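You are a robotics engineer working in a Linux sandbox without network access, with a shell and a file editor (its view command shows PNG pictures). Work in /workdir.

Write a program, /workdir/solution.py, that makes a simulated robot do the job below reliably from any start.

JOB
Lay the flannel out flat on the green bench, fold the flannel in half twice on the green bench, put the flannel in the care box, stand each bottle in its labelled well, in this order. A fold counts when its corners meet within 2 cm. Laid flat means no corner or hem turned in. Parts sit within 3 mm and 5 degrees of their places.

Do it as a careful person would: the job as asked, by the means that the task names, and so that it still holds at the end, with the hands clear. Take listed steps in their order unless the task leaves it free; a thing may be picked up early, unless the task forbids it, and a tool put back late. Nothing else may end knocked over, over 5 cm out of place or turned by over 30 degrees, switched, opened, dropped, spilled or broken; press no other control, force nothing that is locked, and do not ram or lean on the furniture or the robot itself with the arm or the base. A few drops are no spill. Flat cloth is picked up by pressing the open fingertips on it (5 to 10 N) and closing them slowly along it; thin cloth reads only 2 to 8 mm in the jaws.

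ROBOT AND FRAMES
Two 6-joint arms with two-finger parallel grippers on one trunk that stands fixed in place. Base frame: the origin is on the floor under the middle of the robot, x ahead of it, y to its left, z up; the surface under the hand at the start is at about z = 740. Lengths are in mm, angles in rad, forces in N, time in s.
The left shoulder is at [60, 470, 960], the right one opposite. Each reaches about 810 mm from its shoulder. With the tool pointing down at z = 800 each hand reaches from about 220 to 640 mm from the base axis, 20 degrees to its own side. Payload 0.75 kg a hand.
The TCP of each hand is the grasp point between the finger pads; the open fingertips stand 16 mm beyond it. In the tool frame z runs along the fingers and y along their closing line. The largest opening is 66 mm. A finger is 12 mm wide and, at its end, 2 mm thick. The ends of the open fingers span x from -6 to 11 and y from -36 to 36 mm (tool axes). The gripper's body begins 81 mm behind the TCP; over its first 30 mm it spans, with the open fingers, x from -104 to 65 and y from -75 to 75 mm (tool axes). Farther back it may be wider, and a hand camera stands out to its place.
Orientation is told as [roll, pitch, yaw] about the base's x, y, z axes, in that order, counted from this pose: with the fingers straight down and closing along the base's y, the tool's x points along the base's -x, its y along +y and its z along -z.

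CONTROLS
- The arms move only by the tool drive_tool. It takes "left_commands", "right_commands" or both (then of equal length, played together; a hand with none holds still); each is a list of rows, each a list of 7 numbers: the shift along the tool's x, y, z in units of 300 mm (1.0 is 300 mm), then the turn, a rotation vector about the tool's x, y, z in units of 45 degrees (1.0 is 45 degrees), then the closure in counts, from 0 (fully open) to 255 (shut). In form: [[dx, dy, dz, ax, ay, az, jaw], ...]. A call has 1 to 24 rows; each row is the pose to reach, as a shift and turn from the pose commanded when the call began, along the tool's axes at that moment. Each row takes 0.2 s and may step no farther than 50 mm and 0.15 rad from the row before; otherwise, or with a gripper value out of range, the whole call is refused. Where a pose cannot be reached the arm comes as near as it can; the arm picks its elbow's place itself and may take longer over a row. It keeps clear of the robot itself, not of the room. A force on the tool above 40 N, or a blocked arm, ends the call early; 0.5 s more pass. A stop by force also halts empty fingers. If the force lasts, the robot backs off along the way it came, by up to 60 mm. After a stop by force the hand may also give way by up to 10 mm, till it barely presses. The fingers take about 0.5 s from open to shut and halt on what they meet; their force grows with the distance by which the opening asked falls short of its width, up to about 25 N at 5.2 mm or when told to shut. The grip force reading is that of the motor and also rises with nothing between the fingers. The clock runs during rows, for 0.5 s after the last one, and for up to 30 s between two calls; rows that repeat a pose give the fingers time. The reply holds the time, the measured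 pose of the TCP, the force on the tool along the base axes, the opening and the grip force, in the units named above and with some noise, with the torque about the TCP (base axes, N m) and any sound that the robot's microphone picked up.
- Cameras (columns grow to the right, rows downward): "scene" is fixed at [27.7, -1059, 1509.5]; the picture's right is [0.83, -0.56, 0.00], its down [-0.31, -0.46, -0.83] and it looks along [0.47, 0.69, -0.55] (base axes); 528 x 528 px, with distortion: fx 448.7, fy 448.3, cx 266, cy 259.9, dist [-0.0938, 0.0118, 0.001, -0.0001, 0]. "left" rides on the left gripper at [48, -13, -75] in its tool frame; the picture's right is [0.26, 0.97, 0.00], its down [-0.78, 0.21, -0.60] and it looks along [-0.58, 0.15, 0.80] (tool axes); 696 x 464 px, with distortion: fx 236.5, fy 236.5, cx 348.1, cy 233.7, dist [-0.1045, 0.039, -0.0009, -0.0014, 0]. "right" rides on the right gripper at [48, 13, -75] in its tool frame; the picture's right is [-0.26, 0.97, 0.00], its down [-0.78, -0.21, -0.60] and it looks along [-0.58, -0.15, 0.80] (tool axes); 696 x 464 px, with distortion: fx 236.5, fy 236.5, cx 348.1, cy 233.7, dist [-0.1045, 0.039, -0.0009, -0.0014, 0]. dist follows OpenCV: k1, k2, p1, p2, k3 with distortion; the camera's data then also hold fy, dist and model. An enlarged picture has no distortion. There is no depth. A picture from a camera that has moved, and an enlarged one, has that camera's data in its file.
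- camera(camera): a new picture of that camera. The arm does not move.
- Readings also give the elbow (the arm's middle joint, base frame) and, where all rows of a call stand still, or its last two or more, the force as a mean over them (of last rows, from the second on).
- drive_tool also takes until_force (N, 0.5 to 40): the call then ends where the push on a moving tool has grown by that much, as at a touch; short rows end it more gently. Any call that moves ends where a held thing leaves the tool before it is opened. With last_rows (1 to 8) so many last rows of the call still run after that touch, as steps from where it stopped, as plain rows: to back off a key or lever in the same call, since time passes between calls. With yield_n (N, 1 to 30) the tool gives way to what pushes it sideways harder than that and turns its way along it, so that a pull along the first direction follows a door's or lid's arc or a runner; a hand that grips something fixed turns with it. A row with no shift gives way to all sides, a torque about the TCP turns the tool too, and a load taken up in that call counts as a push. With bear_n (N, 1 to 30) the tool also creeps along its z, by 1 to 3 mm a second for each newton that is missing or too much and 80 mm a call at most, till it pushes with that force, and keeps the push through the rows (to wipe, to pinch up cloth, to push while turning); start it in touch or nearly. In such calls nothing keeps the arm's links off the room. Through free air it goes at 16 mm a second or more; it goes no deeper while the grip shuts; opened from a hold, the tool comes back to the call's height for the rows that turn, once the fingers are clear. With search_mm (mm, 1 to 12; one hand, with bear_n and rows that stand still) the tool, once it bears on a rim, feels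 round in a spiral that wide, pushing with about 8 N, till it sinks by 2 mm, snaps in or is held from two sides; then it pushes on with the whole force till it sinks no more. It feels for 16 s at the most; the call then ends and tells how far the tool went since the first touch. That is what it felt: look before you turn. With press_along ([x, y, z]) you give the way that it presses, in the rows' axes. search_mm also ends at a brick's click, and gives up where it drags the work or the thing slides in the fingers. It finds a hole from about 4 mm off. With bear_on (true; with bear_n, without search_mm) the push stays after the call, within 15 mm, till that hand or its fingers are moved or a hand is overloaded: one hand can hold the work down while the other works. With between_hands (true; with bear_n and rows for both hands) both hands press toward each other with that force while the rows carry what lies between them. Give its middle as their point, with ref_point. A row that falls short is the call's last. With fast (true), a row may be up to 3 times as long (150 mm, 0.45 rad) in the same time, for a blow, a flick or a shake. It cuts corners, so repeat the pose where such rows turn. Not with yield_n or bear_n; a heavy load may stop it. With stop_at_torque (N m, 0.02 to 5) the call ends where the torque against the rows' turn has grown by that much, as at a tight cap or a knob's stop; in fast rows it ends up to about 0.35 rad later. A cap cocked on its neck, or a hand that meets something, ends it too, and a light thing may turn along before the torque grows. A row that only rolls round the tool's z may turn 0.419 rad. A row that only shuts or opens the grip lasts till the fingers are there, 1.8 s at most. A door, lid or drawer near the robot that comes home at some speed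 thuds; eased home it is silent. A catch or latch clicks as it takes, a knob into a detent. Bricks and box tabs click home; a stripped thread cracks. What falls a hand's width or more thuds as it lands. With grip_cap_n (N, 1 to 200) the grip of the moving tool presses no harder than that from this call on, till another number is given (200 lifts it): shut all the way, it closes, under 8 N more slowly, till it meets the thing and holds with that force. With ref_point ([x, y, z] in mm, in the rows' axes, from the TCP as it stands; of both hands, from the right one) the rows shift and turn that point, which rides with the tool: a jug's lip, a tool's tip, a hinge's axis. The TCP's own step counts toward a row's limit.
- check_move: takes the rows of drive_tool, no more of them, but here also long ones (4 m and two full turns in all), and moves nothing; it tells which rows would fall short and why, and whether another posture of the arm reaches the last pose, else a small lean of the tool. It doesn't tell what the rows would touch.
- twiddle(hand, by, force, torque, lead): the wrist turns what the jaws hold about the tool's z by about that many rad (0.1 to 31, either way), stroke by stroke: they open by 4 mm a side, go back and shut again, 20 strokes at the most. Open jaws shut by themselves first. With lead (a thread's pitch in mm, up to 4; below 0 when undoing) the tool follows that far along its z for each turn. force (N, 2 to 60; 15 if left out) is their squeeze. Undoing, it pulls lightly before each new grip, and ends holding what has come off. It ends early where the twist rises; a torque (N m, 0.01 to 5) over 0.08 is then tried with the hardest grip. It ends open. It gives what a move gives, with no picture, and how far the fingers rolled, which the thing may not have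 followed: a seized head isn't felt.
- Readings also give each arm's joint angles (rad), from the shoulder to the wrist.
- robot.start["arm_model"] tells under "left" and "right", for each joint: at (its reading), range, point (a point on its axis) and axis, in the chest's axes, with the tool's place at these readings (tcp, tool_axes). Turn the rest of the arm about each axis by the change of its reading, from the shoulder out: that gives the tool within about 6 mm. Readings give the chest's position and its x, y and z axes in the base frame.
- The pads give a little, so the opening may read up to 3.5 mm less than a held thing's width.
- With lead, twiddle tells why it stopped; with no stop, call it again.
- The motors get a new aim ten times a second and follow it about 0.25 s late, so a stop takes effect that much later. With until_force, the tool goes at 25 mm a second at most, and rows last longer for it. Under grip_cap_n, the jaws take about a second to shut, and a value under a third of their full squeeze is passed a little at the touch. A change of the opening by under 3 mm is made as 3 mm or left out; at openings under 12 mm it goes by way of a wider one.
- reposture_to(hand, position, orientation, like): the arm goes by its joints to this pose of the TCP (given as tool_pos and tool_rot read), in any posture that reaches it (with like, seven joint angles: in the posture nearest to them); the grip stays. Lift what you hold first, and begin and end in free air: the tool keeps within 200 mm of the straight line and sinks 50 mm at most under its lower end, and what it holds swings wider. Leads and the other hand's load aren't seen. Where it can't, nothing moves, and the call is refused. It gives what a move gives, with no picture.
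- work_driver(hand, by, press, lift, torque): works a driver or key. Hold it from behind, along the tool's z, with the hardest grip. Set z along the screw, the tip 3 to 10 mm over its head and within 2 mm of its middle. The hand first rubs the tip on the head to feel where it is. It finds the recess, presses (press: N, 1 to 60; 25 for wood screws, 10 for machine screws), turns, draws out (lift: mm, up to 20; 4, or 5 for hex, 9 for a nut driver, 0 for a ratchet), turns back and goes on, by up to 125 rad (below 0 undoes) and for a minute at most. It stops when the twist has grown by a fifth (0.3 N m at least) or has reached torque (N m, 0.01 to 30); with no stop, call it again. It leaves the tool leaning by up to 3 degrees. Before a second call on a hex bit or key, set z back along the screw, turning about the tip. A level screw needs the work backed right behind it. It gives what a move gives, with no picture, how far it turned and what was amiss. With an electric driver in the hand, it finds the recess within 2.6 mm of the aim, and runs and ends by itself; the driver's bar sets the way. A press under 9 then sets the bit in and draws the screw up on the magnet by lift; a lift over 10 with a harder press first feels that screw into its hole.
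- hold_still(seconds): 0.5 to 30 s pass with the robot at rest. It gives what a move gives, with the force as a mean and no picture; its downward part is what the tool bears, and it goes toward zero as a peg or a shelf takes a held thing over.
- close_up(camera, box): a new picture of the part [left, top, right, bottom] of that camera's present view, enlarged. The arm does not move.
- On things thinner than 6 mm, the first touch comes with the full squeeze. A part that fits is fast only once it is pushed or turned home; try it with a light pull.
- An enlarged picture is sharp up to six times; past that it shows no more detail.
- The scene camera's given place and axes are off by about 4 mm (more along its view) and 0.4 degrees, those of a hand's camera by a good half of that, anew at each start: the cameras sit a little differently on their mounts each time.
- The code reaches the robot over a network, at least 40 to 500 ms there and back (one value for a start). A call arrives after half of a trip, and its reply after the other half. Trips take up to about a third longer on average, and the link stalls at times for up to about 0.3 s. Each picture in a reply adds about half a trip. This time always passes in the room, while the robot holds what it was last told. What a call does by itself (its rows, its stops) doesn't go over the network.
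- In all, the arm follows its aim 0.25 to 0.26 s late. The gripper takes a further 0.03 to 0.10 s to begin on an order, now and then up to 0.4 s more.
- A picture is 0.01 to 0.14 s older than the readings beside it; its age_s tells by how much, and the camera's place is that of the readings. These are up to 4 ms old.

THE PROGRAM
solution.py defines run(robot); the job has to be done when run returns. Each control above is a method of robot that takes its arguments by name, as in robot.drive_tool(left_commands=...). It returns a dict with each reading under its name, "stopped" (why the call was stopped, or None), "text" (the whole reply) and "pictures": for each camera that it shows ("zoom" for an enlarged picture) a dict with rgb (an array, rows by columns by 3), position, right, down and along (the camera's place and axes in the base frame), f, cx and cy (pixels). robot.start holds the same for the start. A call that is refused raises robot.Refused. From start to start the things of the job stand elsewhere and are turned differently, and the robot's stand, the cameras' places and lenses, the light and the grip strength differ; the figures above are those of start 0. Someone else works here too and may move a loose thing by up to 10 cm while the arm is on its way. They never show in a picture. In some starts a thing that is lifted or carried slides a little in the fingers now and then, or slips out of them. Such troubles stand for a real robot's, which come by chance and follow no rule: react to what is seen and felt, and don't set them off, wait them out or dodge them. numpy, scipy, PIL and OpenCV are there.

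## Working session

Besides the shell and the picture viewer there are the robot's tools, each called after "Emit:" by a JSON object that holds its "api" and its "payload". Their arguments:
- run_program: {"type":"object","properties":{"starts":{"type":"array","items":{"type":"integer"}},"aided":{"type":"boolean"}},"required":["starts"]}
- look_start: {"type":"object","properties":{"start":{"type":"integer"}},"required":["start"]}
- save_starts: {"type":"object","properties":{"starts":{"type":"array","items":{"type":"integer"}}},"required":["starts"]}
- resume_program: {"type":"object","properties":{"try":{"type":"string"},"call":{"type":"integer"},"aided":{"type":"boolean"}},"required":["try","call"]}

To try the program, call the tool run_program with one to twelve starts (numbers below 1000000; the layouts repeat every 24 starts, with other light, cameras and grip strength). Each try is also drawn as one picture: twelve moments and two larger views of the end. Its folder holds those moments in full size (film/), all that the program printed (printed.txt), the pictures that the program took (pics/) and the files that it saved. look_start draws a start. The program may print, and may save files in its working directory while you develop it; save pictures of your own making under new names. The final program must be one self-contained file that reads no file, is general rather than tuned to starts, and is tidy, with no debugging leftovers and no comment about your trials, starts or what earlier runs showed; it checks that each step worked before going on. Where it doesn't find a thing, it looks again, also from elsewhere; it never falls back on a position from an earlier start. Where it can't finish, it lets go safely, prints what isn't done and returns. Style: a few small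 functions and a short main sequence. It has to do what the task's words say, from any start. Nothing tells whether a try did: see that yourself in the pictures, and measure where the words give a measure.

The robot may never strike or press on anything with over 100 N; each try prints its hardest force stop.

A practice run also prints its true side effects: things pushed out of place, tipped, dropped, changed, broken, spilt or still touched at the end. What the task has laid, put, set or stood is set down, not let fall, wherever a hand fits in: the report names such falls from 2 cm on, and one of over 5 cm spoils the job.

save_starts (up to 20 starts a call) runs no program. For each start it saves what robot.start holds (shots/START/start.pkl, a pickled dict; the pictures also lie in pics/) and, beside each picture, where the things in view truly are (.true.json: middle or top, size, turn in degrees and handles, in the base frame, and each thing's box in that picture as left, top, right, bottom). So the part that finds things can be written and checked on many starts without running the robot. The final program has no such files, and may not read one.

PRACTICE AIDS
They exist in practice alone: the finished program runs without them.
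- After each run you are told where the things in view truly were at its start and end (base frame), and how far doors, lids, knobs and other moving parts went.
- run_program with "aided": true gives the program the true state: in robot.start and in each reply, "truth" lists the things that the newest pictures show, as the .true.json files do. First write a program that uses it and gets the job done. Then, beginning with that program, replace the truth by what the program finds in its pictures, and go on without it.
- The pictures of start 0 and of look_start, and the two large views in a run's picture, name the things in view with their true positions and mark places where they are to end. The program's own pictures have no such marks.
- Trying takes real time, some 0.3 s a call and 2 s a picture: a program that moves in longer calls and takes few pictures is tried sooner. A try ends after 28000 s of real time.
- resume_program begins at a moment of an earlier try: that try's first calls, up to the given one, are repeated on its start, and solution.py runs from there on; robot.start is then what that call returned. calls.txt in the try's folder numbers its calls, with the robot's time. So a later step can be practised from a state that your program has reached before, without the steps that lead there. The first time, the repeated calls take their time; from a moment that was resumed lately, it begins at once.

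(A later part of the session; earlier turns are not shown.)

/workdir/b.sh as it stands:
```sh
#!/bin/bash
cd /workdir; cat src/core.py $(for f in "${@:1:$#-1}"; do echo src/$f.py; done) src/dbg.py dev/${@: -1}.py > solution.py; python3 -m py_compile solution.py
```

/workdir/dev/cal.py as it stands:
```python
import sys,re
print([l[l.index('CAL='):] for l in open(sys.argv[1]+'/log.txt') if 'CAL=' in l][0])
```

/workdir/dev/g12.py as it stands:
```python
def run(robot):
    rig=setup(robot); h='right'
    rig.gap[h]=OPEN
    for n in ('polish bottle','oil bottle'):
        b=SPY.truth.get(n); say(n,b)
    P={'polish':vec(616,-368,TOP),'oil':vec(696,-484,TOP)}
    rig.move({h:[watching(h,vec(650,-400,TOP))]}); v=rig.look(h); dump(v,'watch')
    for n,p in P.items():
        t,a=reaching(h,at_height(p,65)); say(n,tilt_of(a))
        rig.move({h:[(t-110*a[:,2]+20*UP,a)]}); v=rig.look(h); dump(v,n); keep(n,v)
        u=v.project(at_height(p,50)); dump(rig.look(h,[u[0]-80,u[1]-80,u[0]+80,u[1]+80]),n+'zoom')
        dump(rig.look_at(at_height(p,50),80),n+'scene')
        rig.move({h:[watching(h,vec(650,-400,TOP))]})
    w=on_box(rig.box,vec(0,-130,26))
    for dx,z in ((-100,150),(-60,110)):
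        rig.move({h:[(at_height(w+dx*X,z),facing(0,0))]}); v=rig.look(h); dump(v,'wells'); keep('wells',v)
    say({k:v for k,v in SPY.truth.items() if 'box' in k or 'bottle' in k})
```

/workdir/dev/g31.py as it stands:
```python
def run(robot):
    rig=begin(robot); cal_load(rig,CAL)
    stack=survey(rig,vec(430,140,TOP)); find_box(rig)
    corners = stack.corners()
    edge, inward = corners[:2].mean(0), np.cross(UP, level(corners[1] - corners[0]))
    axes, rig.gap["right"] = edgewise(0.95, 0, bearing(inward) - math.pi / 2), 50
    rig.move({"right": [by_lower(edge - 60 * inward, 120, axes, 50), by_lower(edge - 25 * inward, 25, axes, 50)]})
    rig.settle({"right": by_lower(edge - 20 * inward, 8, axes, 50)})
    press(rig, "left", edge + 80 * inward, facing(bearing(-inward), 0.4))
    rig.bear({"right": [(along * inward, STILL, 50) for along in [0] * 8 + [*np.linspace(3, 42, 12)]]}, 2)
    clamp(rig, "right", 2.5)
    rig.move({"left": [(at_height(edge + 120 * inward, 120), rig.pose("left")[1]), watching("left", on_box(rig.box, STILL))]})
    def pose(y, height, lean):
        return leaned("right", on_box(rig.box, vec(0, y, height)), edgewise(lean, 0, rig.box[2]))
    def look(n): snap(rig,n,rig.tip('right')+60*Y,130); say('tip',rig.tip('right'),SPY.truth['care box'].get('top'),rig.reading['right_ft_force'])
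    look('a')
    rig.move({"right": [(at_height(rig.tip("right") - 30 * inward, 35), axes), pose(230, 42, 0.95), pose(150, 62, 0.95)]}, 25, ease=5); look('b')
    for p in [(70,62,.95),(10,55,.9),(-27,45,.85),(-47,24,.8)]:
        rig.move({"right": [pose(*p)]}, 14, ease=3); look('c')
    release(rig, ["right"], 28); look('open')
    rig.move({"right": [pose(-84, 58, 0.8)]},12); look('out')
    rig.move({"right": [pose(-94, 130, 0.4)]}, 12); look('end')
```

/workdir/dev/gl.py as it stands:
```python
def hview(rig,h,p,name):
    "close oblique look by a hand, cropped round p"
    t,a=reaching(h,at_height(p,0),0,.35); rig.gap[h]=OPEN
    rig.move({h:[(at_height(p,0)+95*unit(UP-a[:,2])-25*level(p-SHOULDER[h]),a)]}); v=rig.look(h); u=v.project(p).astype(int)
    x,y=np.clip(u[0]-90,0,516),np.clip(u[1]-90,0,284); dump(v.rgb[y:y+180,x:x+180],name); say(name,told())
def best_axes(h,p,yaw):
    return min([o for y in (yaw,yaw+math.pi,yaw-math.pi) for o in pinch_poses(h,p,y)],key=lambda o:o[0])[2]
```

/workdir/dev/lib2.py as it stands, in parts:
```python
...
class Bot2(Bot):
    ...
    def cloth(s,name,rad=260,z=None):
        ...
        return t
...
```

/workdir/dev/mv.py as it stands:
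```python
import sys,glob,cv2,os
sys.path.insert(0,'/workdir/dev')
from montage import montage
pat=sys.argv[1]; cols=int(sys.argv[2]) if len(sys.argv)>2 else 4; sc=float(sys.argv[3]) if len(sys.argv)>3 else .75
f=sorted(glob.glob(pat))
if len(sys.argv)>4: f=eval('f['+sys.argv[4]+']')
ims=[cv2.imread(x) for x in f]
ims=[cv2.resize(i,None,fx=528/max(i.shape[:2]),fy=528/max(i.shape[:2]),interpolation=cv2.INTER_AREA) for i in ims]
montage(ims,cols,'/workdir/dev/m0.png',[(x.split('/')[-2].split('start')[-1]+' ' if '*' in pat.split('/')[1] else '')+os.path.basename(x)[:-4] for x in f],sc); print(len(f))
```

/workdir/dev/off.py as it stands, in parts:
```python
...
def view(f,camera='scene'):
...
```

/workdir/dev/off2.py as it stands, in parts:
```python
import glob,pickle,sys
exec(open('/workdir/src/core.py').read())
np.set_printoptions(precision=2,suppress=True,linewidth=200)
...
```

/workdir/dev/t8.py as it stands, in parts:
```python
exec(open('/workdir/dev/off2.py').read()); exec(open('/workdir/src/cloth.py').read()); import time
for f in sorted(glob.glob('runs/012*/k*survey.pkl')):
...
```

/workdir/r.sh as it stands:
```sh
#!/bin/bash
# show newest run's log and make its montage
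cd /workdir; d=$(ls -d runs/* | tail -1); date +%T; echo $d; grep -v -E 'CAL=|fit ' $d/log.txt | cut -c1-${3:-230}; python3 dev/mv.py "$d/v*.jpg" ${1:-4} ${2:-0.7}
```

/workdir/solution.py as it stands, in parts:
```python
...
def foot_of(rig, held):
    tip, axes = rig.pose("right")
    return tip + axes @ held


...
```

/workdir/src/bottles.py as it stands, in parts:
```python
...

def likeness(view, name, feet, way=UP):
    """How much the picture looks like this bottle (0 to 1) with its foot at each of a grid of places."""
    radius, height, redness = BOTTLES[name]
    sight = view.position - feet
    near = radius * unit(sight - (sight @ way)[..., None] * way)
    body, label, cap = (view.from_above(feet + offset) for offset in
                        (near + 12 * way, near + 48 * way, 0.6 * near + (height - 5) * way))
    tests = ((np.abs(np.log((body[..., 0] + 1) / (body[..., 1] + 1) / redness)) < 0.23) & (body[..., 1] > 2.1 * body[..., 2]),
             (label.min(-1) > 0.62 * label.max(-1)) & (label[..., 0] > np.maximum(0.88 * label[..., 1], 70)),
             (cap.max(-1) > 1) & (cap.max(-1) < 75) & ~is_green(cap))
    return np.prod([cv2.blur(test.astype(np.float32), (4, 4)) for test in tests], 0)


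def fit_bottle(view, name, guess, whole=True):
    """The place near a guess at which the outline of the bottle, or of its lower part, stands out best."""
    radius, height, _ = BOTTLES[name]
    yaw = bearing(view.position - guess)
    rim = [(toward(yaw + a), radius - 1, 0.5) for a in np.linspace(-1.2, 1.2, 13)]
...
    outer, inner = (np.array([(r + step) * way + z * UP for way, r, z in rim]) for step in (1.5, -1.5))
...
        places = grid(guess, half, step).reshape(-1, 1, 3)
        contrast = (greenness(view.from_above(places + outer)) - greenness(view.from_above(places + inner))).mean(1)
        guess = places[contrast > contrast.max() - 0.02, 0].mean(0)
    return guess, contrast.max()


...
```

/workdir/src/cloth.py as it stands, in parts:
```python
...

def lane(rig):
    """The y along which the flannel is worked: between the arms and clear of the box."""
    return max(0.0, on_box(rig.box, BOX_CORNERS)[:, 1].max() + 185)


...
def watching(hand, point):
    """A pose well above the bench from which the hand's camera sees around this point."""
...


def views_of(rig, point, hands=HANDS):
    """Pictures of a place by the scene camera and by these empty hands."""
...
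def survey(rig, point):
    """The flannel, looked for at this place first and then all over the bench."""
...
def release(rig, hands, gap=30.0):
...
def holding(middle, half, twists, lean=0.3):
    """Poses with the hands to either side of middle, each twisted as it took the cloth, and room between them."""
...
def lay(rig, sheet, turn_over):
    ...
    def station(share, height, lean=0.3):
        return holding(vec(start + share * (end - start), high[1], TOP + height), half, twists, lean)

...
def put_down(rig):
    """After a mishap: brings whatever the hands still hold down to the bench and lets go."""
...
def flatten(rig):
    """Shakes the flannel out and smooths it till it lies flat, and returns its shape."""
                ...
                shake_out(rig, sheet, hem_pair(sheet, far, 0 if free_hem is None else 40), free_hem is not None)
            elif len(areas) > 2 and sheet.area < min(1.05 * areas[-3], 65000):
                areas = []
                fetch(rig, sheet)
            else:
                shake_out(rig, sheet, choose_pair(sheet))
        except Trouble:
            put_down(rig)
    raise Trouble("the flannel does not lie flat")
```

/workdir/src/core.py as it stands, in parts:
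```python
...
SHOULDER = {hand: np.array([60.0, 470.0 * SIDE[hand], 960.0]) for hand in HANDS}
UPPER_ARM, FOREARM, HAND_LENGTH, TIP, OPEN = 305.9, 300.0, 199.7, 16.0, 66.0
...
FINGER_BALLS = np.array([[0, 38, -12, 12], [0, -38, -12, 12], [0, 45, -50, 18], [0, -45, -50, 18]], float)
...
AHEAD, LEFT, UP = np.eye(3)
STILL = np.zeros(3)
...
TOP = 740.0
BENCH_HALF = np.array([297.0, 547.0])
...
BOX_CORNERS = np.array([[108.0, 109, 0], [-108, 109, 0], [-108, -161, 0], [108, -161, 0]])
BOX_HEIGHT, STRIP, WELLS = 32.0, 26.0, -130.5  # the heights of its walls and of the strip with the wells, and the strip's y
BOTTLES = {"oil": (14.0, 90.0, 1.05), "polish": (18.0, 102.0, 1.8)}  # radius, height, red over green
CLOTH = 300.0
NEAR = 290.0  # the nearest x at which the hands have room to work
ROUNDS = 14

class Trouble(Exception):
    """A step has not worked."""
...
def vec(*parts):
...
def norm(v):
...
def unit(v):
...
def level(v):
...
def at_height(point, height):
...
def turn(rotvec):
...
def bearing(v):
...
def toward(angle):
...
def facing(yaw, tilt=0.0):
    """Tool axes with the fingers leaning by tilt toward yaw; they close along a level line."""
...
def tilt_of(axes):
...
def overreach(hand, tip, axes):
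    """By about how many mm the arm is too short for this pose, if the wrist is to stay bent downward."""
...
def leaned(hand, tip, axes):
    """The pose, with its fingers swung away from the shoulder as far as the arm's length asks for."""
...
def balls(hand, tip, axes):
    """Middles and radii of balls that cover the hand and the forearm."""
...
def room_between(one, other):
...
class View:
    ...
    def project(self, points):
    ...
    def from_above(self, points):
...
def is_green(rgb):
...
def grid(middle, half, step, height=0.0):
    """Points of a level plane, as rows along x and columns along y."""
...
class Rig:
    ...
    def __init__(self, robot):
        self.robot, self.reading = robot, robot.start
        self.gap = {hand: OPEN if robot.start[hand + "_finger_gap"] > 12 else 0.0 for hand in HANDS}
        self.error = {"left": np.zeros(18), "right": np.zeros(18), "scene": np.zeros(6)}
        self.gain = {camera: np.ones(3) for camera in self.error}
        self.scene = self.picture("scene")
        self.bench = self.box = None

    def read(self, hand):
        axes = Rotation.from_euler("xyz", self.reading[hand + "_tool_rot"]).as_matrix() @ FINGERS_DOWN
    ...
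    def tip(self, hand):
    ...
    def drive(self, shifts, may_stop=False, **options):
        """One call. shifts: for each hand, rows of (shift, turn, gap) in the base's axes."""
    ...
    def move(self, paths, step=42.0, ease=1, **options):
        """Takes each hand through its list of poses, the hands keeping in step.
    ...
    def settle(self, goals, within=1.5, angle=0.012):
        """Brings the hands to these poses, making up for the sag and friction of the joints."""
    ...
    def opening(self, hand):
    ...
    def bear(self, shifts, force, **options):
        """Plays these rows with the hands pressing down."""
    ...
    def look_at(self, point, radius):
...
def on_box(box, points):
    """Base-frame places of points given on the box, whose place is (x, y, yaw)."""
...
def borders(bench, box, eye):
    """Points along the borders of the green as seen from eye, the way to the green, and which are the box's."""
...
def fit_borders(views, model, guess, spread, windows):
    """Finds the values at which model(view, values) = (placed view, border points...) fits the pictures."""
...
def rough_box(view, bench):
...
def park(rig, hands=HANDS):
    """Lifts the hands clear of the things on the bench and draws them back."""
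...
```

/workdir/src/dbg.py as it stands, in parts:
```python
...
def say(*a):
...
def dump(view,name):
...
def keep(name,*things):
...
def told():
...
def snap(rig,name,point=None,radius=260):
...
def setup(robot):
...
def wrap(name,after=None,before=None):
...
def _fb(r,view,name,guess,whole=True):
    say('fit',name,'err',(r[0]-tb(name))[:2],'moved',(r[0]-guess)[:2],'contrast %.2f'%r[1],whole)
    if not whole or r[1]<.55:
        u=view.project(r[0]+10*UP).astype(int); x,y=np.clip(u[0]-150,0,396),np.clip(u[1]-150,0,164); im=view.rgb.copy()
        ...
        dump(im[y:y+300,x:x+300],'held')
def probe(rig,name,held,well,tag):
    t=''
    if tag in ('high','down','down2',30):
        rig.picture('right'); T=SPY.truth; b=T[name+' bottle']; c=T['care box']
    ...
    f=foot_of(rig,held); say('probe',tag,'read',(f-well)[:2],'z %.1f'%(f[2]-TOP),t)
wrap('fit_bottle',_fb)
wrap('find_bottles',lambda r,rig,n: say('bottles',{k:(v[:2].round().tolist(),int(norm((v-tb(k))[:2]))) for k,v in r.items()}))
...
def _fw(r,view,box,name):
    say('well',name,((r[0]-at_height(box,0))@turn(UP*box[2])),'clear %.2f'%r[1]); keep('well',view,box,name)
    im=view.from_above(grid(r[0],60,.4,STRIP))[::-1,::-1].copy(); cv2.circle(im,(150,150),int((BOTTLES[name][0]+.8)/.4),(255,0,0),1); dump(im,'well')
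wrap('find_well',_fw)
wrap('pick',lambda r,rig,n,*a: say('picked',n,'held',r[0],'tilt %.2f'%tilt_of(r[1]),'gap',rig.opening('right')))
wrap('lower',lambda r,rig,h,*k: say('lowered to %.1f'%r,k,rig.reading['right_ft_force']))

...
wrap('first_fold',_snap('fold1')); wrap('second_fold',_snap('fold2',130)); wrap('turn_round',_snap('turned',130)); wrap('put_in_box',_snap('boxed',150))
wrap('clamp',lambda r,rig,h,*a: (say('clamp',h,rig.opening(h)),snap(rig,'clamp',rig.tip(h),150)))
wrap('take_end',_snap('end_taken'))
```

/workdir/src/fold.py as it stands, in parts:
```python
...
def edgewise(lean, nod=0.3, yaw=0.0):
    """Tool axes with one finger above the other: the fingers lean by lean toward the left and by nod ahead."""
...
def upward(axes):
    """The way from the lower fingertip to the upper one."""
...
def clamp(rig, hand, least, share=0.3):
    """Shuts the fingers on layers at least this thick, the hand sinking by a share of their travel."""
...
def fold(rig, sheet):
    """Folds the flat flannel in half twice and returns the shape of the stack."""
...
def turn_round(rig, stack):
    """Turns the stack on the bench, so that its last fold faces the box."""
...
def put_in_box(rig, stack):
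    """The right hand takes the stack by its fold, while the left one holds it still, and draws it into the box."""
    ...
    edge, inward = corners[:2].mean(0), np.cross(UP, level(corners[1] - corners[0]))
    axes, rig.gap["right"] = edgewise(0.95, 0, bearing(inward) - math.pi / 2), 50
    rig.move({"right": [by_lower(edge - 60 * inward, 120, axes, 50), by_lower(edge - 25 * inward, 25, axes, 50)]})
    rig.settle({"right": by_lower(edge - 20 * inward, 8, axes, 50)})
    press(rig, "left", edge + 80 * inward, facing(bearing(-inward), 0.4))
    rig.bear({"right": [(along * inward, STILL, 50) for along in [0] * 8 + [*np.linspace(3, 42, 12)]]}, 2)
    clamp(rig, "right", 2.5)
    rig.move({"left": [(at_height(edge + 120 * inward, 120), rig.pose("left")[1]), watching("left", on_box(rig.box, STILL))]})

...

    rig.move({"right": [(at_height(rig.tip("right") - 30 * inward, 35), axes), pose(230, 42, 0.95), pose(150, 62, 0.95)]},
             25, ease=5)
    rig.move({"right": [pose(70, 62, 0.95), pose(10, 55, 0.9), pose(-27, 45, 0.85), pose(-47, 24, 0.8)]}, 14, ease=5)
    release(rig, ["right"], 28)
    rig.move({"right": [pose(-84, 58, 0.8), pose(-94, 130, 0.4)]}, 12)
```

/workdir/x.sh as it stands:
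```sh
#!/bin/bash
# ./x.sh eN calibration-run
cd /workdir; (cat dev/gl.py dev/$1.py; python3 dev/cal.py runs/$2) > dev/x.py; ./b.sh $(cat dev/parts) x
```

View /workdir/dev/m0.png

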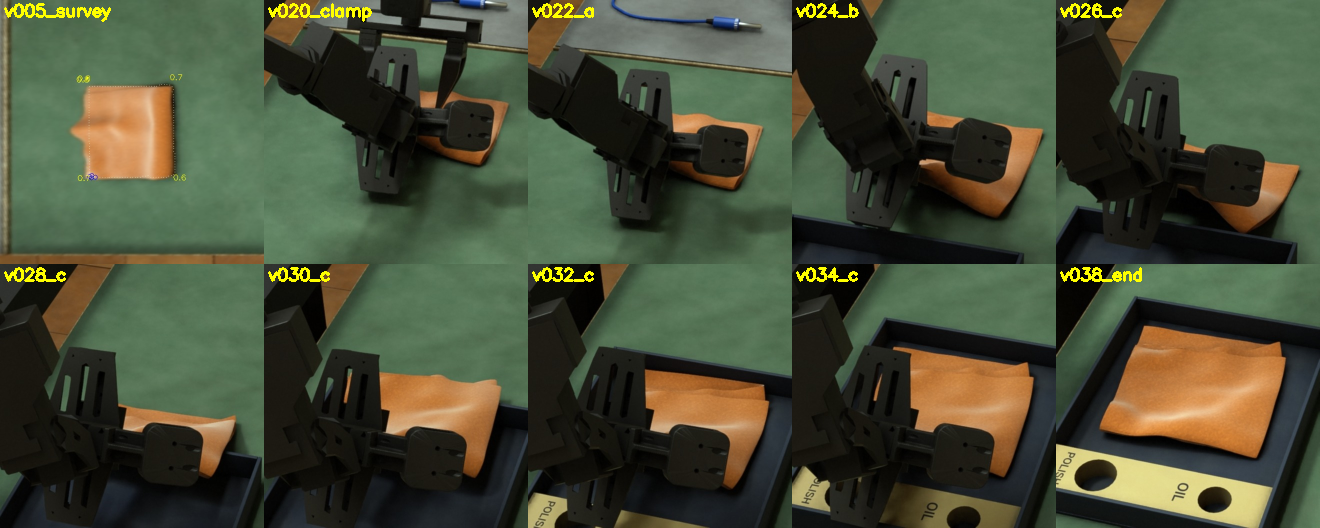

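```bash
cd /workdir; python3 - <<'E'
s=open('dev/g31.py').read()
a=s.index('    rig.bear({"right"')
open('dev/g34.py','w').write(s[:a]+'''    h='right'
    def cam(n):
        v=rig.look(h); u=v.project(rig.tip(h)).astype(int); dump(v.rgb[max(u[1]-170,0):u[1]+130,max(u[0]-200,0):u[0]+200],n); say(n,'lower',rig.tip(h)-rig.opening(h)/2*upward(rig.pose(h)[1]),rig.reading['right_ft_force'],told())
    say('edge',edge); cam('start')
    rig.bear({h:[(STILL,STILL,50)]*12},3); cam('down')
    for k in range(4):
        rig.bear({h:[(along*inward,STILL,50) for along in np.linspace(2,12,5)]},3); cam('slide')
    clamp(rig,h,2.5); cam('clamp')
    rig.move({"left": [(at_height(edge + 120 * inward, 120), rig.pose("left")[1]), watching("left", on_box(rig.box, STILL))]})
    t=rig.tip(h)
    for d,z in ((10,35),(80,45),(200,45)):
        rig.move({h:[(at_height(t-d*inward,z),axes)]},20,ease=3); cam('drag')
''')
E
./x.sh g34 047_start3
```

```text
(no output)
```

Emit:
{"api": "resume_program", "payload": {"try": "062_start3", "call": 247, "aided": true}}

```text
start 3: the program ran to its end; ended at 429 s after 34 calls; force stops 0; side effects: ck flannel is still touched; picture: runs/066_start3/film.png
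truly, at the start (base frame, mm): flannel middle [356.0, 153.0, 766.0], its own corners [[402.0, 135.0, 741.0], [339.0, 62.0, 741.0], [317.0, 112.0, 747.0], [369.0, 300.0, 752.0]], 24% lying open; green bench top [498.0, -180.0, 740.0], turned -90.0 degrees; care box top [368.0, -444.0, 744.0], turned -90.0 degrees; polish bottle middle [718.0, -466.0, 791.0], turned -119.0 degrees; oil bottle middle [625.0, -499.0, 785.0], turned -33.0 degrees; care box middle [368.0, -470.0, 756.0], turned -90.0 degrees
truly, at the end (base frame, mm): flannel middle [416.0, -49.0, 761.0], its own corners [[343.0, 11.0, 746.0], [340.0, 14.0, 742.0], [341.0, 16.0, 741.0], [341.0, 4.0, 749.0]], 22% lying open; green bench top [498.0, -180.0, 740.0], turned -90.0 degrees; care box top [368.0, -444.0, 744.0], turned -90.0 degrees; polish bottle middle [718.0, -466.0, 791.0], turned -119.0 degrees; oil bottle middle [625.0, -499.0, 785.0], turned -33.0 degrees; care box middle [368.0, -470.0, 756.0], turned -90.0 degrees
```

```bash
cd /workdir; ./r.sh 4 0.9 | sed 's/ t=[0-9]* r=[0-9]*//' | tail -n +5
```

```text
[13] edge [417.3  80.8 740. ]
[14] start lower [419.3  62.2 748.3] [-4.8, -5.7, 4.4] [[341, 223, 747], [337, 224, 742], [338, 227, 741], [338, 217, 749]] open 0.26 top 762.0
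[16] down lower [420.4  63.3 742.3] [-8.5, -8.8, 8.5] [[341, 222, 747], [337, 224, 742], [338, 227, 741], [338, 217, 749]] open 0.26 top 762.0
[18] slide lower [424.8  70.1 742.2] [-8.7, -11.0, 5.9] [[341, 222, 747], [337, 224, 742], [338, 227, 741], [338, 216, 749]] open 0.26 top 762.0
[20] slide lower [428.5  79.9 742.3] [-7.4, -9.5, 6.3] [[341, 222, 747], [337, 224, 742], [338, 227, 741], [339, 216, 749]] open 0.26 top 762.0
[22] slide lower [429.   92.1 742.2] [-8.6, -11.1, 6.3] [[341, 222, 747], [337, 224, 742], [338, 227, 741], [339, 216, 749]] open 0.26 top 762.0
[24] slide lower [428.1 104.2 742.3] [-8.7, -11.8, 6.0] [[341, 222, 747], [337, 224, 742], [339, 227, 741], [339, 216, 749]] open 0.25 top 766.0
[25] clamp right 8.5
[26] clamp [[341, 222, 747], [337, 224, 742], [339, 226, 741], [339, 216, 749]] open 0.24 top 774.0 [3, 7, 7, 7, 11, 13]
[27] clamp lower [418.7 117.  749.1] [1.9, 2.5, 2.4] [[341, 222, 747], [337, 224, 742], [339, 226, 741], [339, 216, 749]] open 0.24 top 774.0
[30] drag lower [416.5 102.8 751.2] [10.5, 12.6, -9.9] [[339, 212, 746], [335, 215, 742], [336, 218, 741], [336, 206, 749]] open 0.25 top 777.0
[32] drag lower [420.4  36.9 782.8] [10.1, 10.1, -8.8] [[340, 130, 746], [337, 133, 742], [338, 135, 741], [338, 123, 749]] open 0.23 top 809.0
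[34] drag lower [423.3 -82.  784.8] [8.7, 5.7, -8.2] [[343, 11, 746], [340, 14, 742], [341, 16, 741], [341, 4, 749]] open 0.22 top 810.0
12
```

View /workdir/dev/m0.png

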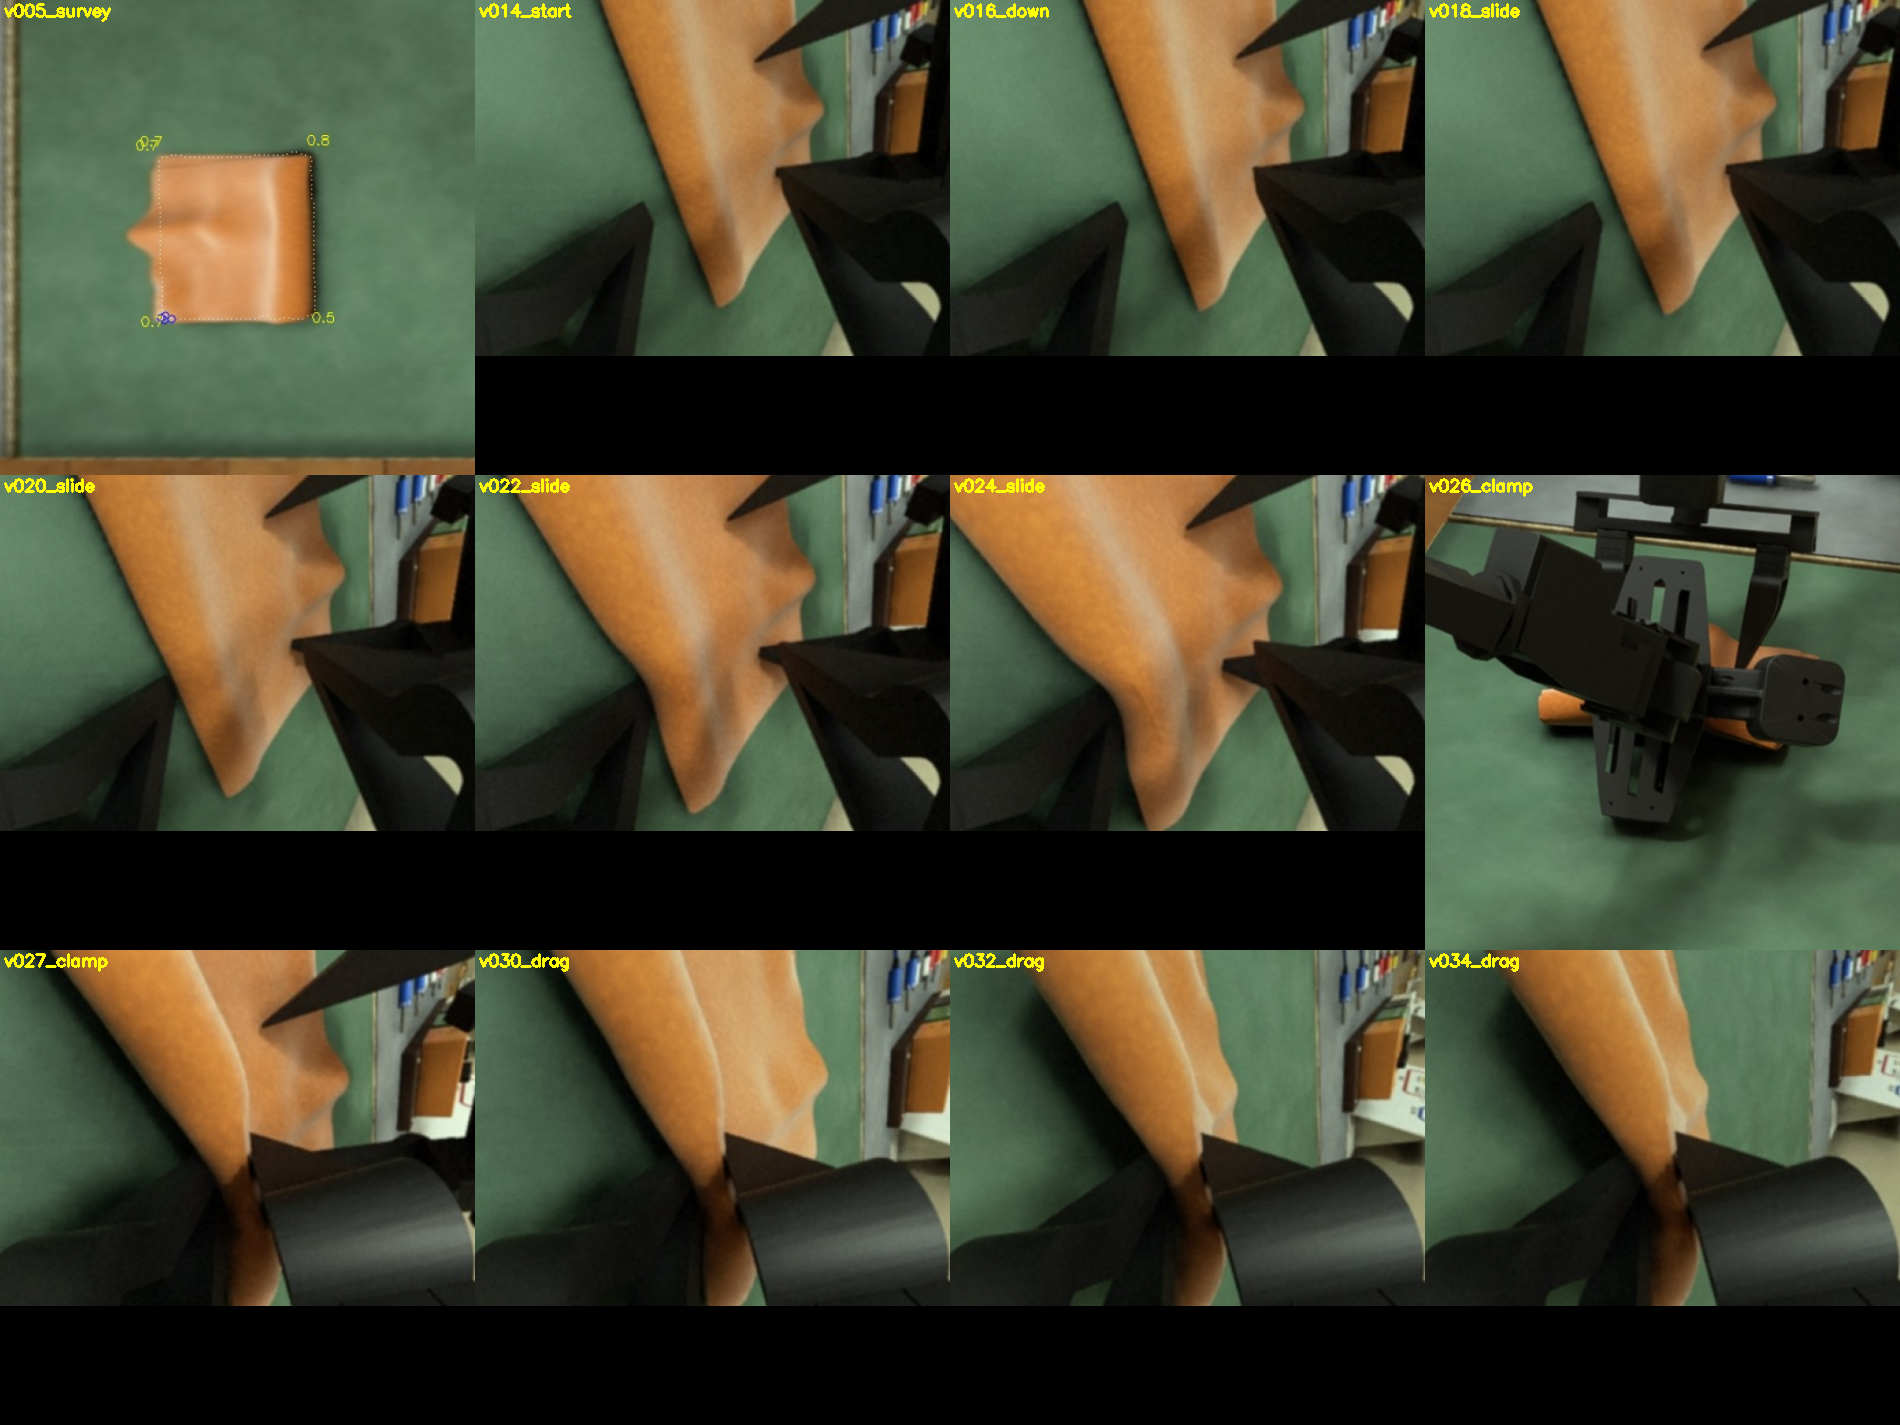

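```bash
cd /workdir; python3 - <<'E'
s=open('src/fold.py').read()
s=s.replace('''    rig.bear({"right": [(along * inward, STILL, 50) for along in [0] * 8 + [*np.linspace(3, 42, 12)]]}, 2)
''','''    rig.bear({"right": [(STILL, STILL, 50)] * 14}, 3)
    rig.bear({"right": [(along * inward, STILL, 50) for along in np.linspace(2, 46, 20)]}, 3)
''')
a=s.index('    rig.move({"right": [(at_height(rig.tip("right") - 30'); b=s.index('    release(rig, ["right"], 28)')
s=s[:a]+'''    rig.move({"right": [(at_height(rig.tip("right") - 30 * inward, 32), edgewise(0.78, 0, yaw)), pose(200, 45, 0.75),
                        pose(150, 64, 0.85)]}, 22, ease=5)
    rig.move({"right": [pose(70, 62, 0.95), pose(10, 55, 0.9), pose(-27, 45, 0.85), pose(-47, 24, 0.8)]}, 14, ease=5)
'''+s[b:]
s=s.replace('''    axes, rig.gap["right"] = edgewise(0.95, 0, bearing(inward) - math.pi / 2), 50
''','''    yaw = bearing(inward) - math.pi / 2
    axes, rig.gap["right"] = edgewise(0.95, 0, yaw), 50
''')
open('src/fold.py','w').write(s)

s=open('src/cloth.py').read()
s=s.replace('''def lane(rig):
    """The y along which the flannel is worked: between the arms and clear of the box."""
    return max(0.0, on_box(rig.box, BOX_CORNERS)[:, 1].max() + 185)''','''def lane(rig, half=CLOTH / 2):
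    """The y along which the flannel, reaching so far to either side, is worked: between the arms and clear of the box."""
    return max(0.0, on_box(rig.box, BOX_CORNERS)[:, 1].max() + 35 + max(half, CLOTH / 2))''')
s=s.replace("return holding(vec(start + share * (end - start), high[1], TOP + height), half, twists, lean)","return holding(vec(start + share * (end - start), lane(rig, half[1] + 5), TOP + height), half, twists, lean)")
s=s.replace('''    raise Trouble("the flannel does not lie flat")''','''    return survey(rig, place)''')
open('src/cloth.py','w').write(s)

s=open('src/bottles.py').read()
a=s.index('def likeness'); b=s.index('def fit_bottle')
s=s[:a]+'''def likeness(view, name, feet, way=UP):
    """How much the picture looks like this bottle (0 to 1) with its foot at each of a grid of places."""
    radius, height, redness = BOTTLES[name]
    sight = view.position - feet
    near = radius * unit(sight - (sight @ way)[..., None] * way)
    body, label, cap = (view.from_above(feet + offset) for offset in
                        (near + 25 * way, near + (height - 43) * way, 0.6 * near + (height - 5) * way))
    tests = ((np.abs(np.log((body[..., 0] + 1) / (body[..., 1] + 1) / redness)) < 0.23) & (body[..., 1] > 2.1 * body[..., 2]),
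             (label.min(-1) > 0.62 * label.max(-1)) & (label[..., 0] > np.maximum(0.88 * label[..., 1], 70)),
             (cap.max(-1) > 1) & (cap.max(-1) < 75) & ~is_green(cap))
    return np.prod([cv2.blur(test.astype(np.float32), (4, 4)) for test in tests], 0)


'''+s[b:]
open('src/bottles.py','w').write(s)
E
ls dev/*.py | grep -v -E "/[eg][0-9]+" | tr '\n' ' '; ls runs/061_start3/pics | tail -8; python3 - <<'E'
import cv2,numpy as np
im=[cv2.resize(cv2.imread(f'/workdir/runs/061_start{s}/'+[f for f in __import__('os').listdir(f'/workdir/runs/061_start{s}') if f.endswith('end.jpg')][0]),(400,400)) for s in (3,10,15,23)]
cv2.imwrite('/workdir/dev/m0.png',np.hstack(im))
E
```

```text
dev/a1.py dev/a10.py dev/a11.py dev/a2.py dev/a3.py dev/a4.py dev/a5.py dev/a6.py dev/a7.py dev/a8.py dev/a9.py dev/b1.py dev/cal.py dev/cloth_v1.py dev/dbg_v1.py dev/ears.py dev/f1.py dev/fl.py dev/gl.py dev/kin.py dev/lib.py dev/lib2.py dev/mb.py dev/montage.py dev/mv.py dev/o20.py dev/off.py dev/off2.py dev/t1.py dev/t2.py dev/t3.py dev/t4.py dev/t5.py dev/t6.py dev/t7.py dev/t8.py dev/tab.py dev/wr.py dev/x.py 161_right.json
161_right.png
169_right.json
169_right.png
171_right.json
171_right.png
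176_zoom.json
176_zoom.png
```

View /workdir/dev/m0.png

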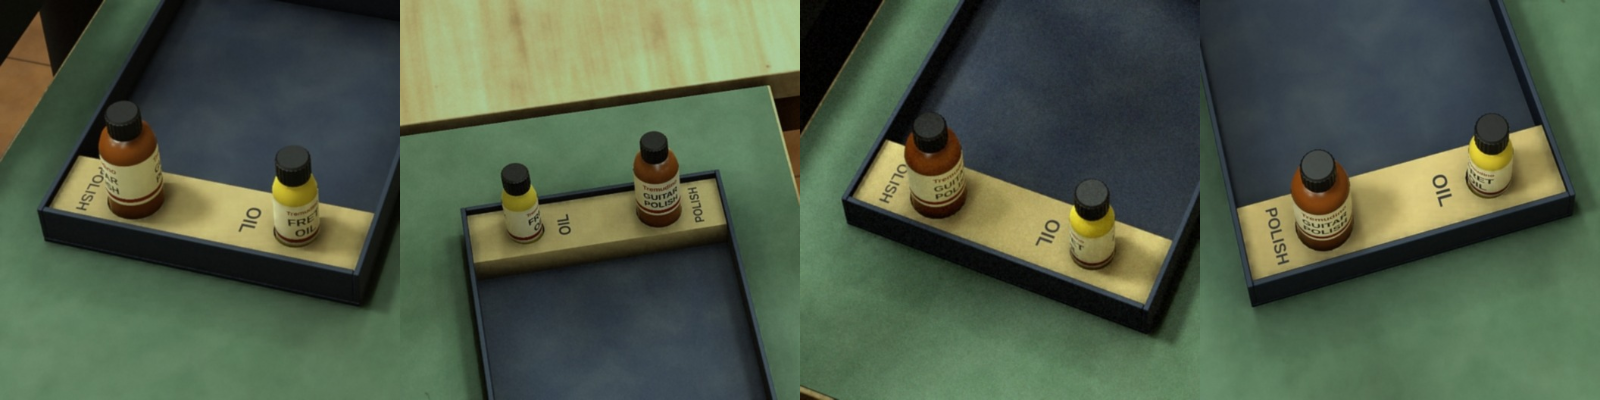

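```bash
cd /workdir; cat > src/bottles.py <<'E'


# ---------------------------------------------------------------- seeing the bottles and the box

def greenness(rgb):
    return np.clip((rgb[..., 1] - np.maximum(rgb[..., 0], rgb[..., 2])) / (rgb[..., 1] + 15) / 0.15, 0, 1)


def likeness(view, name, feet, way=UP, sunk=False):
    """How much the picture looks like this bottle (0 to 1) with its foot at each of a grid of places."""
    radius, height, redness = BOTTLES[name]
    sight = view.position - feet
    near = radius * unit(sight - (sight @ way)[..., None] * way)
    body, label, cap = (view.from_above(feet + offset) for offset in (
        0.9 * near + (height - 24) * way if sunk else near + 12 * way, near + 48 * way, 0.6 * near + (height - 5) * way))
    tests = ((np.abs(np.log((body[..., 0] + 1) / (body[..., 1] + 1) / redness)) < 0.23) & (body[..., 1] > 2.1 * body[..., 2]),
             (label.min(-1) > 0.62 * label.max(-1)) & (label[..., 0] > np.maximum(0.88 * label[..., 1], 70)),
             (cap.max(-1) > 1) & (cap.max(-1) < 75) & ~is_green(cap))
    return np.prod([cv2.blur(test.astype(np.float32), (4, 4)) for test in tests], 0)


def fit_bottle(view, name, guess, whole=True):
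    """The place near a guess at which the outline of the bottle, or of its lower part, stands out best from the green."""
    radius, height, _ = BOTTLES[name]
    yaw = bearing(view.position - guess)
    rim = [(toward(yaw + a), radius - 1, 0.5) for a in np.linspace(-1.2, 1.2, 13)]
    rim += [(toward(yaw + side * 1.45), radius, z) for side in (-1, 1) for z in np.linspace(4, height - 30 if whole else 22, 9)]
    rim += [(-toward(yaw + a), 11, height) for a in np.linspace(-1, 1, 7) if whole]
    outer, inner = (np.array([(r + step) * way + z * UP for way, r, z in rim]) for step in (1.5, -1.5))
    for half, step in ((16, 2), (3, 0.25)):
        places = grid(guess, half, step).reshape(-1, 1, 3)
        contrast = (greenness(view.from_above(places + outer)) - greenness(view.from_above(places + inner))).mean(1)
        guess = places[contrast > contrast.max() - 0.02, 0].mean(0)
    return guess, contrast.max()


def off_box(box, points):
    """How far these points lie outside the box's outline."""
    local = ((points - at_height(box, 0)) @ turn(UP * box[2]))[..., :2]
    return np.maximum(local - BOX_CORNERS[0, :2], BOX_CORNERS[2, :2] - local).max(-1)


def find_bottles(rig, names):
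    """Where these bottles stand on the bench; one that is seen nowhere is left out."""
    places = grid(rig.bench, BENCH_HALF - 10, 3)
    scores = dict.fromkeys(names, 0.0)
    for look, (x, y) in enumerate(((100, -300), (100, -30), (-100, -400), (100, 250), (-150, 0), (200, -450))):
        point = at_height(rig.bench + [x, y], 0)
        for view in views_of(rig, point, ["right" if point[1] < 100 else "left"]):
            scores = {name: scores[name] + likeness(view, name, places) * (off_box(rig.box, places) > 5) for name in names}
        if look and all(score.max() > 0.9 for score in scores.values()):
            break
    return {name: places[np.unravel_index(score.argmax(), score.shape)]
            for name, score in scores.items() if score.max() > 0.5}


def find_box(rig):
    """Looks where the box stands now."""
    views = views_of(rig, on_box(rig.box, STILL), ["right"])
    for guess in (rig.box, rough_box(views[0], rig.bench)):
        box, rest = fit_borders(views, lambda view, box: (view, [part[-64:] for part in borders(rig.bench, box, view.position)]),
                                guess, vec(40, 40, 0.2), (20, 12, 6, 4, 3))
        if rest < 1.2:
            rig.box = box
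            return views
    raise Trouble("the care box is not to be seen")


def find_well(view, box, name):
    """The middle of the mouth of the well that fits this bottle, and how clearly it shows (0 to 1)."""
    radius = BOTTLES[name][0] + 0.8
    points = on_box(box, grid(vec(0, WELLS), (108, 36), 0.5, STRIP - TOP))
    red = view.from_above(points)[..., 0]
    light = np.clip(red / np.percentile(red, 75) - 0.5, 0, 0.5) * 2
    off = norm(grid(STILL, 24, 0.5)[..., :2]) - radius
    ring = np.sign(off) * (np.abs(off) < 2.5)
    fit = cv2.filter2D(light, -1, ring / np.where(ring > 0, (ring > 0).sum(), (ring < 0).sum()))[40:-40, 40:-40]
    return points[40:-40, 40:-40][fit > fit.max() - 0.01].mean(0), fit.max()


def seated(rig):
    """The places of the bottles that stand in the wells."""
    views = [*find_box(rig), rig.look_at(on_box(rig.box, vec(0, WELLS, 50)), 130)]
    places = on_box(rig.box, grid(vec(0, WELLS), (90, 6), 1.5, 4 - TOP))
    scores = {name: sum(likeness(view, name, places, sunk=True) for view in views) for name in BOTTLES}
    say({n: round(float(s.max()), 2) for n, s in scores.items()})
    return {name: places[np.unravel_index(score.argmax(), score.shape)] for name, score in scores.items() if score.max() > 0.5}


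# ---------------------------------------------------------------- handling the bottles

def around(point, others, tilts):
    """The best axes for the right hand to hold a bottle at this point, clear of other bottles."""
    options = []
    for spin in (0, 0.3, -0.3, 0.6, -0.6, 0.9, -0.9):
        for tilt in tilts:
            axes = facing(bearing(point - SHOULDER["right"]) + spin, tilt)
            tip = point + TIP * axes[:, 2]
            middles, radii = balls("right", tip, axes)
            cover = np.vstack([tip + FINGER_BALLS[:, :3] @ axes.T, middles[2:]]), np.r_[FINGER_BALLS[:, 3], radii[2:]]
            room = min([room_between(cover, (other + np.outer([20, 50, 84], UP), 18)) for other in others], default=99)
            options.append((100 * tilt + 15 * abs(spin) + 4 * max(10 - room, 0) + 20 * overreach("right", tip, axes), axes))
    return min(options, key=lambda option: option[0])[1]


def pick(rig, name, foot, others):
    """Grips a bottle below its shoulder and notes where its foot is from the fingertips, in the tool's axes."""
    radius, height, _ = BOTTLES[name]
    axes = around(at_height(foot, height - 36), others, np.arange(0, 1.2, 0.04))
    rig.gap["right"] = OPEN
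    for back in (110, 70):
        rig.move({"right": [(at_height(foot, height - 36) + back * (UP - 1.2 * axes[:, 2] * [1, 1, 0]), axes)]})
        foot, contrast = fit_bottle(rig.look("right"), name, foot)
        if contrast < 0.45:
            raise Trouble(f"the {name} bottle is no longer where it was")
    tip = at_height(foot, height - 36) + TIP * axes[:, 2]
    rig.settle({"right": (tip + 62 * UP - 10 * axes[:, 2], axes)}, 2.5)
    rig.move({"right": [(tip - 10 * axes[:, 2], axes)]}, 25)
    rig.settle({"right": (tip, axes)})
    rig.drive({"right": [(STILL, STILL, gap) for gap in (54, 46, 40, 34, 28, 20, 0, 0)]}, may_stop=True)
    if abs(rig.opening("right") - 2 * radius + 1.5) > 4:
        raise Trouble(f"the fingers have missed the {name} bottle")
    seen, contrast = fit_bottle(rig.look("right"), name, foot, whole=False)
    tip, axes = rig.pose("right")
    rig.held = ((seen if contrast > 0.5 and norm(seen - foot) < 5 else foot) - tip) @ axes


def held_foot(rig):
    tip, axes = rig.pose("right")
    return tip + axes @ rig.held


def upright(rig, point, others):
    """The right hand's axes for standing the held bottle at this point."""
    axes = turn(turn_to(rig.held_up, UP, rig)) @ rig.pose("right")[1]
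    best = around(at_height(point, 60), others, [tilt_of(axes)])
    return turn(UP * (bearing(np.cross(best[:, 1], UP)) - bearing(np.cross(axes[:, 1], UP)))) @ axes


def with_foot(rig, point, height, axes):
    """The pose that has the held bottle's foot at this height above a point."""
    return at_height(point, height) - axes @ rig.held, axes


def bring(rig, point, height, axes, others):
    """Carries the held bottle to above this point, over whatever is in the way."""
    start, now = held_foot(rig), rig.pose("right")[1]
    track = np.linspace(start, point, 20)
    over = max(height, 48 if off_box(rig.box, track).min() < 35 else 18)
    over = 120 if any(norm((track - other)[:, :2]).min() < 65 for other in others) else over
    rig.move({"right": [with_foot(rig, start, over, now), with_foot(rig, point, over, axes)]}, 35, ease=3)
    rig.settle({"right": with_foot(rig, point, height, axes)}, 2.5)
    if rig.opening("right") < 20:
        raise Trouble("the bottle has slipped from the fingers")


def lower(rig, force, aim=None, wiggle=0.0):
    """Lets the held bottle down, circling about a point, till it bears on something; returns the height of its foot."""
    off = STILL if aim is None else (aim - held_foot(rig)) * [1, 1, 0]
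    rows = [min(k / 4, 1) * (off + wiggle * min((23 - k) / 4, 1) * toward(k * math.pi / 4)) for k in range(24)]
    rig.bear({"right": [(shift, STILL, 0.0) for shift in rows[:12 if aim is None else 24]]}, force)
    return held_foot(rig)[2] - TOP


def leave(rig):
    """Opens the right hand and lifts it off a standing bottle."""
    width = rig.opening("right")
    rig.drive({"right": [(STILL, STILL, min(width + more, OPEN)) for more in (5, 12, 22)]}, may_stop=True)
    tip, axes = rig.pose("right")
    rig.move({"right": [(tip + 70 * UP - 10 * axes[:, 2], axes), leaned("right", tip + 120 * UP - 30 * axes[:, 2], axes)]}, 30)


def free_spot(rig, others):
    """A place beyond the box, away from the flannel's lane, that the right hand reaches well."""
    spots = grid(vec(rig.box[0] + 235, -480), (60, 130), 10).reshape(-1, 3)
    cost = norm(spots - at_height(SHOULDER["right"], 0)) + 0.3 * np.abs(spots[:, 1] + 450)
    cost += 1000 * (np.abs(spots[:, :2] - rig.bench) > BENCH_HALF - 35).any(1)
    return spots[(cost + sum(20 * np.maximum(85 - norm(spots - other), 0) for other in others)).argmin()]


def set_aside(rig, others):
    """Stands the held bottle on a free part of the bench."""
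    spot = free_spot(rig, others)
    bring(rig, spot, 10, upright(rig, spot, others), others)
    lower(rig, 4)
    leave(rig)


def stand_in_well(rig, name, well, others):
    """Looks at the held bottle's well from close by and lets the bottle down into it."""
    axes = upright(rig, well, others)
    beside = 54 * level(axes[:, 1]) - 110 * math.sin(tilt_of(axes)) * level(axes[:, 2])
    for _ in range(3):
        bring(rig, well + beside, 48, axes, others)
        well, clearness = find_well(rig.look("right"), rig.box, name)
        if clearness < 0.38:
            raise Trouble(f"the well for the {name} bottle is not to be seen")
        rig.move({"right": [with_foot(rig, well, 46, axes)]})
        rig.settle({"right": with_foot(rig, well, 31, axes)}, 1.0)
        if any(lower(rig, 8, well, wiggle) < 6.5 for wiggle in (0, 2, 3, 5)):
            return leave(rig)
    raise Trouble(f"the {name} bottle does not go into its well")


def move_bottle(rig, feet, names, others, into_well):
    """Takes the nearest of the named bottles and stands it aside or, if it is near enough, in its well."""
    name = min(names, key=lambda name: norm(feet[name] - SHOULDER["right"]))
    others = [*others, *(foot for other, foot in feet.items() if other != name)]
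    try:
        if into_well and norm((feet[name] - SHOULDER["right"])[:2]) < 622:
            well = find_well(views_of(rig, on_box(rig.box, vec(-60, WELLS, 0)), ["right"])[0], rig.box, name)[0]
            pick(rig, name, feet[name], others)
            stand_in_well(rig, name, well, others)
        else:
            pick(rig, name, feet[name], others)
            set_aside(rig, others)
    except Trouble:
        if rig.gap["right"] == 0 and rig.opening("right") > 20 and rig.held is not None:
            set_aside(rig, others)
        else:
            leave(rig)
    rig.held = None


def clear_lane(rig):
    """Stands the bottles aside that are where the flannel and the hands have to go."""
    for _ in range(6):
        feet = find_bottles(rig, BOTTLES)
        names = [name for name, foot in feet.items() if foot[1] > lane(rig) - 310 or foot[0] < rig.box[0] + 145]
        if not names:
            return
        move_bottle(rig, feet, names, [], False)


def place_bottles(rig):
    """Stands each bottle in its well."""
    for _ in range(10):
        wells = seated(rig)
        if len(wells) == len(BOTTLES):
            return
        feet = find_bottles(rig, [name for name in BOTTLES if name not in wells])
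        if not feet:
            break
        move_bottle(rig, feet, feet, wells.values(), True)
    raise Trouble("not every bottle is seen standing in its well")
E
python3 - <<'E'
s=open('/workdir/src/bottles.py').read()
s=s.replace('''    axes = turn(turn_to(rig.held_up, UP, rig)) @ rig.pose("right")[1]
''','''    axes = rig.gripped
''').replace('''    tip, axes = rig.pose("right")
    rig.held = ((seen if contrast > 0.5 and norm(seen - foot) < 5 else foot) - tip) @ axes''','''    tip, rig.gripped = rig.pose("right")
    rig.held = ((seen if contrast > 0.5 and norm(seen - foot) < 5 else foot) - tip) @ rig.gripped''')
open('/workdir/src/bottles.py','w').write(s)
s=open('/workdir/src/core.py').read()
s=s.replace("        self.bench = self.box = None\n","        self.bench = self.box = None\n        self.held = self.gripped = None  # a held bottle's foot in the tool's axes, and those axes while it stood upright\n")
open('/workdir/src/core.py','w').write(s)
d=open('/workdir/src/dbg.py').read()
a=d.index('def probe('); b=d.index("wrap('fit_bottle'")
d=d[:a]+d[b:]
d=d.replace("wrap('pick',lambda r,rig,n,*a: say('picked',n,'held',r[0],'tilt %.2f'%tilt_of(r[1]),'gap',rig.opening('right')))","wrap('pick',lambda r,rig,n,*a: say('picked',n,'held',rig.held,'tilt %.2f'%tilt_of(rig.gripped),'gap',rig.opening('right')))")
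d=d.replace("lambda r,rig,h,*k: say('lowered to %.1f'%r,k,","lambda r,rig,*k: say('lowered to %.1f'%r,k[2:],")
d=d.replace("if not whole or r[1]<.55:","if r[1]<.55:").replace("; keep('well',view,box,name)","")
d=d.replace("wrap('clamp',lambda r,rig,h,*a: (say('clamp',h,rig.opening(h)),snap(rig,'clamp',rig.tip(h),150)))","wrap('clamp',lambda r,rig,h,*a: say('clamp',h,rig.opening(h)))")
open('/workdir/src/dbg.py','w').write(d)
E
cat > dev/w1.py <<'E'
def run(robot):
    rig=setup(robot)
    try:
        clear_lane(rig)
        sheet=flatten(rig); snap(rig,'FLAT')
        try:
            stack=fold(rig,sheet)
            turn_round(rig,stack); stack=survey(rig,stack.middle+40*X)
            find_box(rig); put_in_box(rig,stack)
        except Trouble: snap(rig,'trouble'); put_down(rig)
        place_bottles(rig); say('BOTTLES')
    except Trouble: pass
    park(rig); snap(rig,'end',on_box(rig.box,vec(0,-20,30)),190)
E
sed -i 's/^ROUNDS = 14/ROUNDS = 10/' src/core.py; ./b.sh cloth bottles fold w1; cat s.sh
```

```text
#!/bin/bash
# one line per start of a batch
cd /workdir; date +%T
for d in $(ls -dv runs/$1_*); do echo "${d#*start}: $(grep -E 'survey area|\] (lay|mend|trail|FLAT|TROUBLE|REPOST|put_down)' $d/log.txt | sed -E 's/.*open 0?([0-9.]+) .*/\1/; s/.*lay flip/F/; s/.*\] lay/L/; s/.*mend.*/m/; s/.*trail.*/t/; s/.*FLAT/FLAT/; s/.*TROUBLE.*/!/; s/.*REPOST.*/R/; s/.*put_down.*/p/' | tr '\n' ' ')"; done
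```

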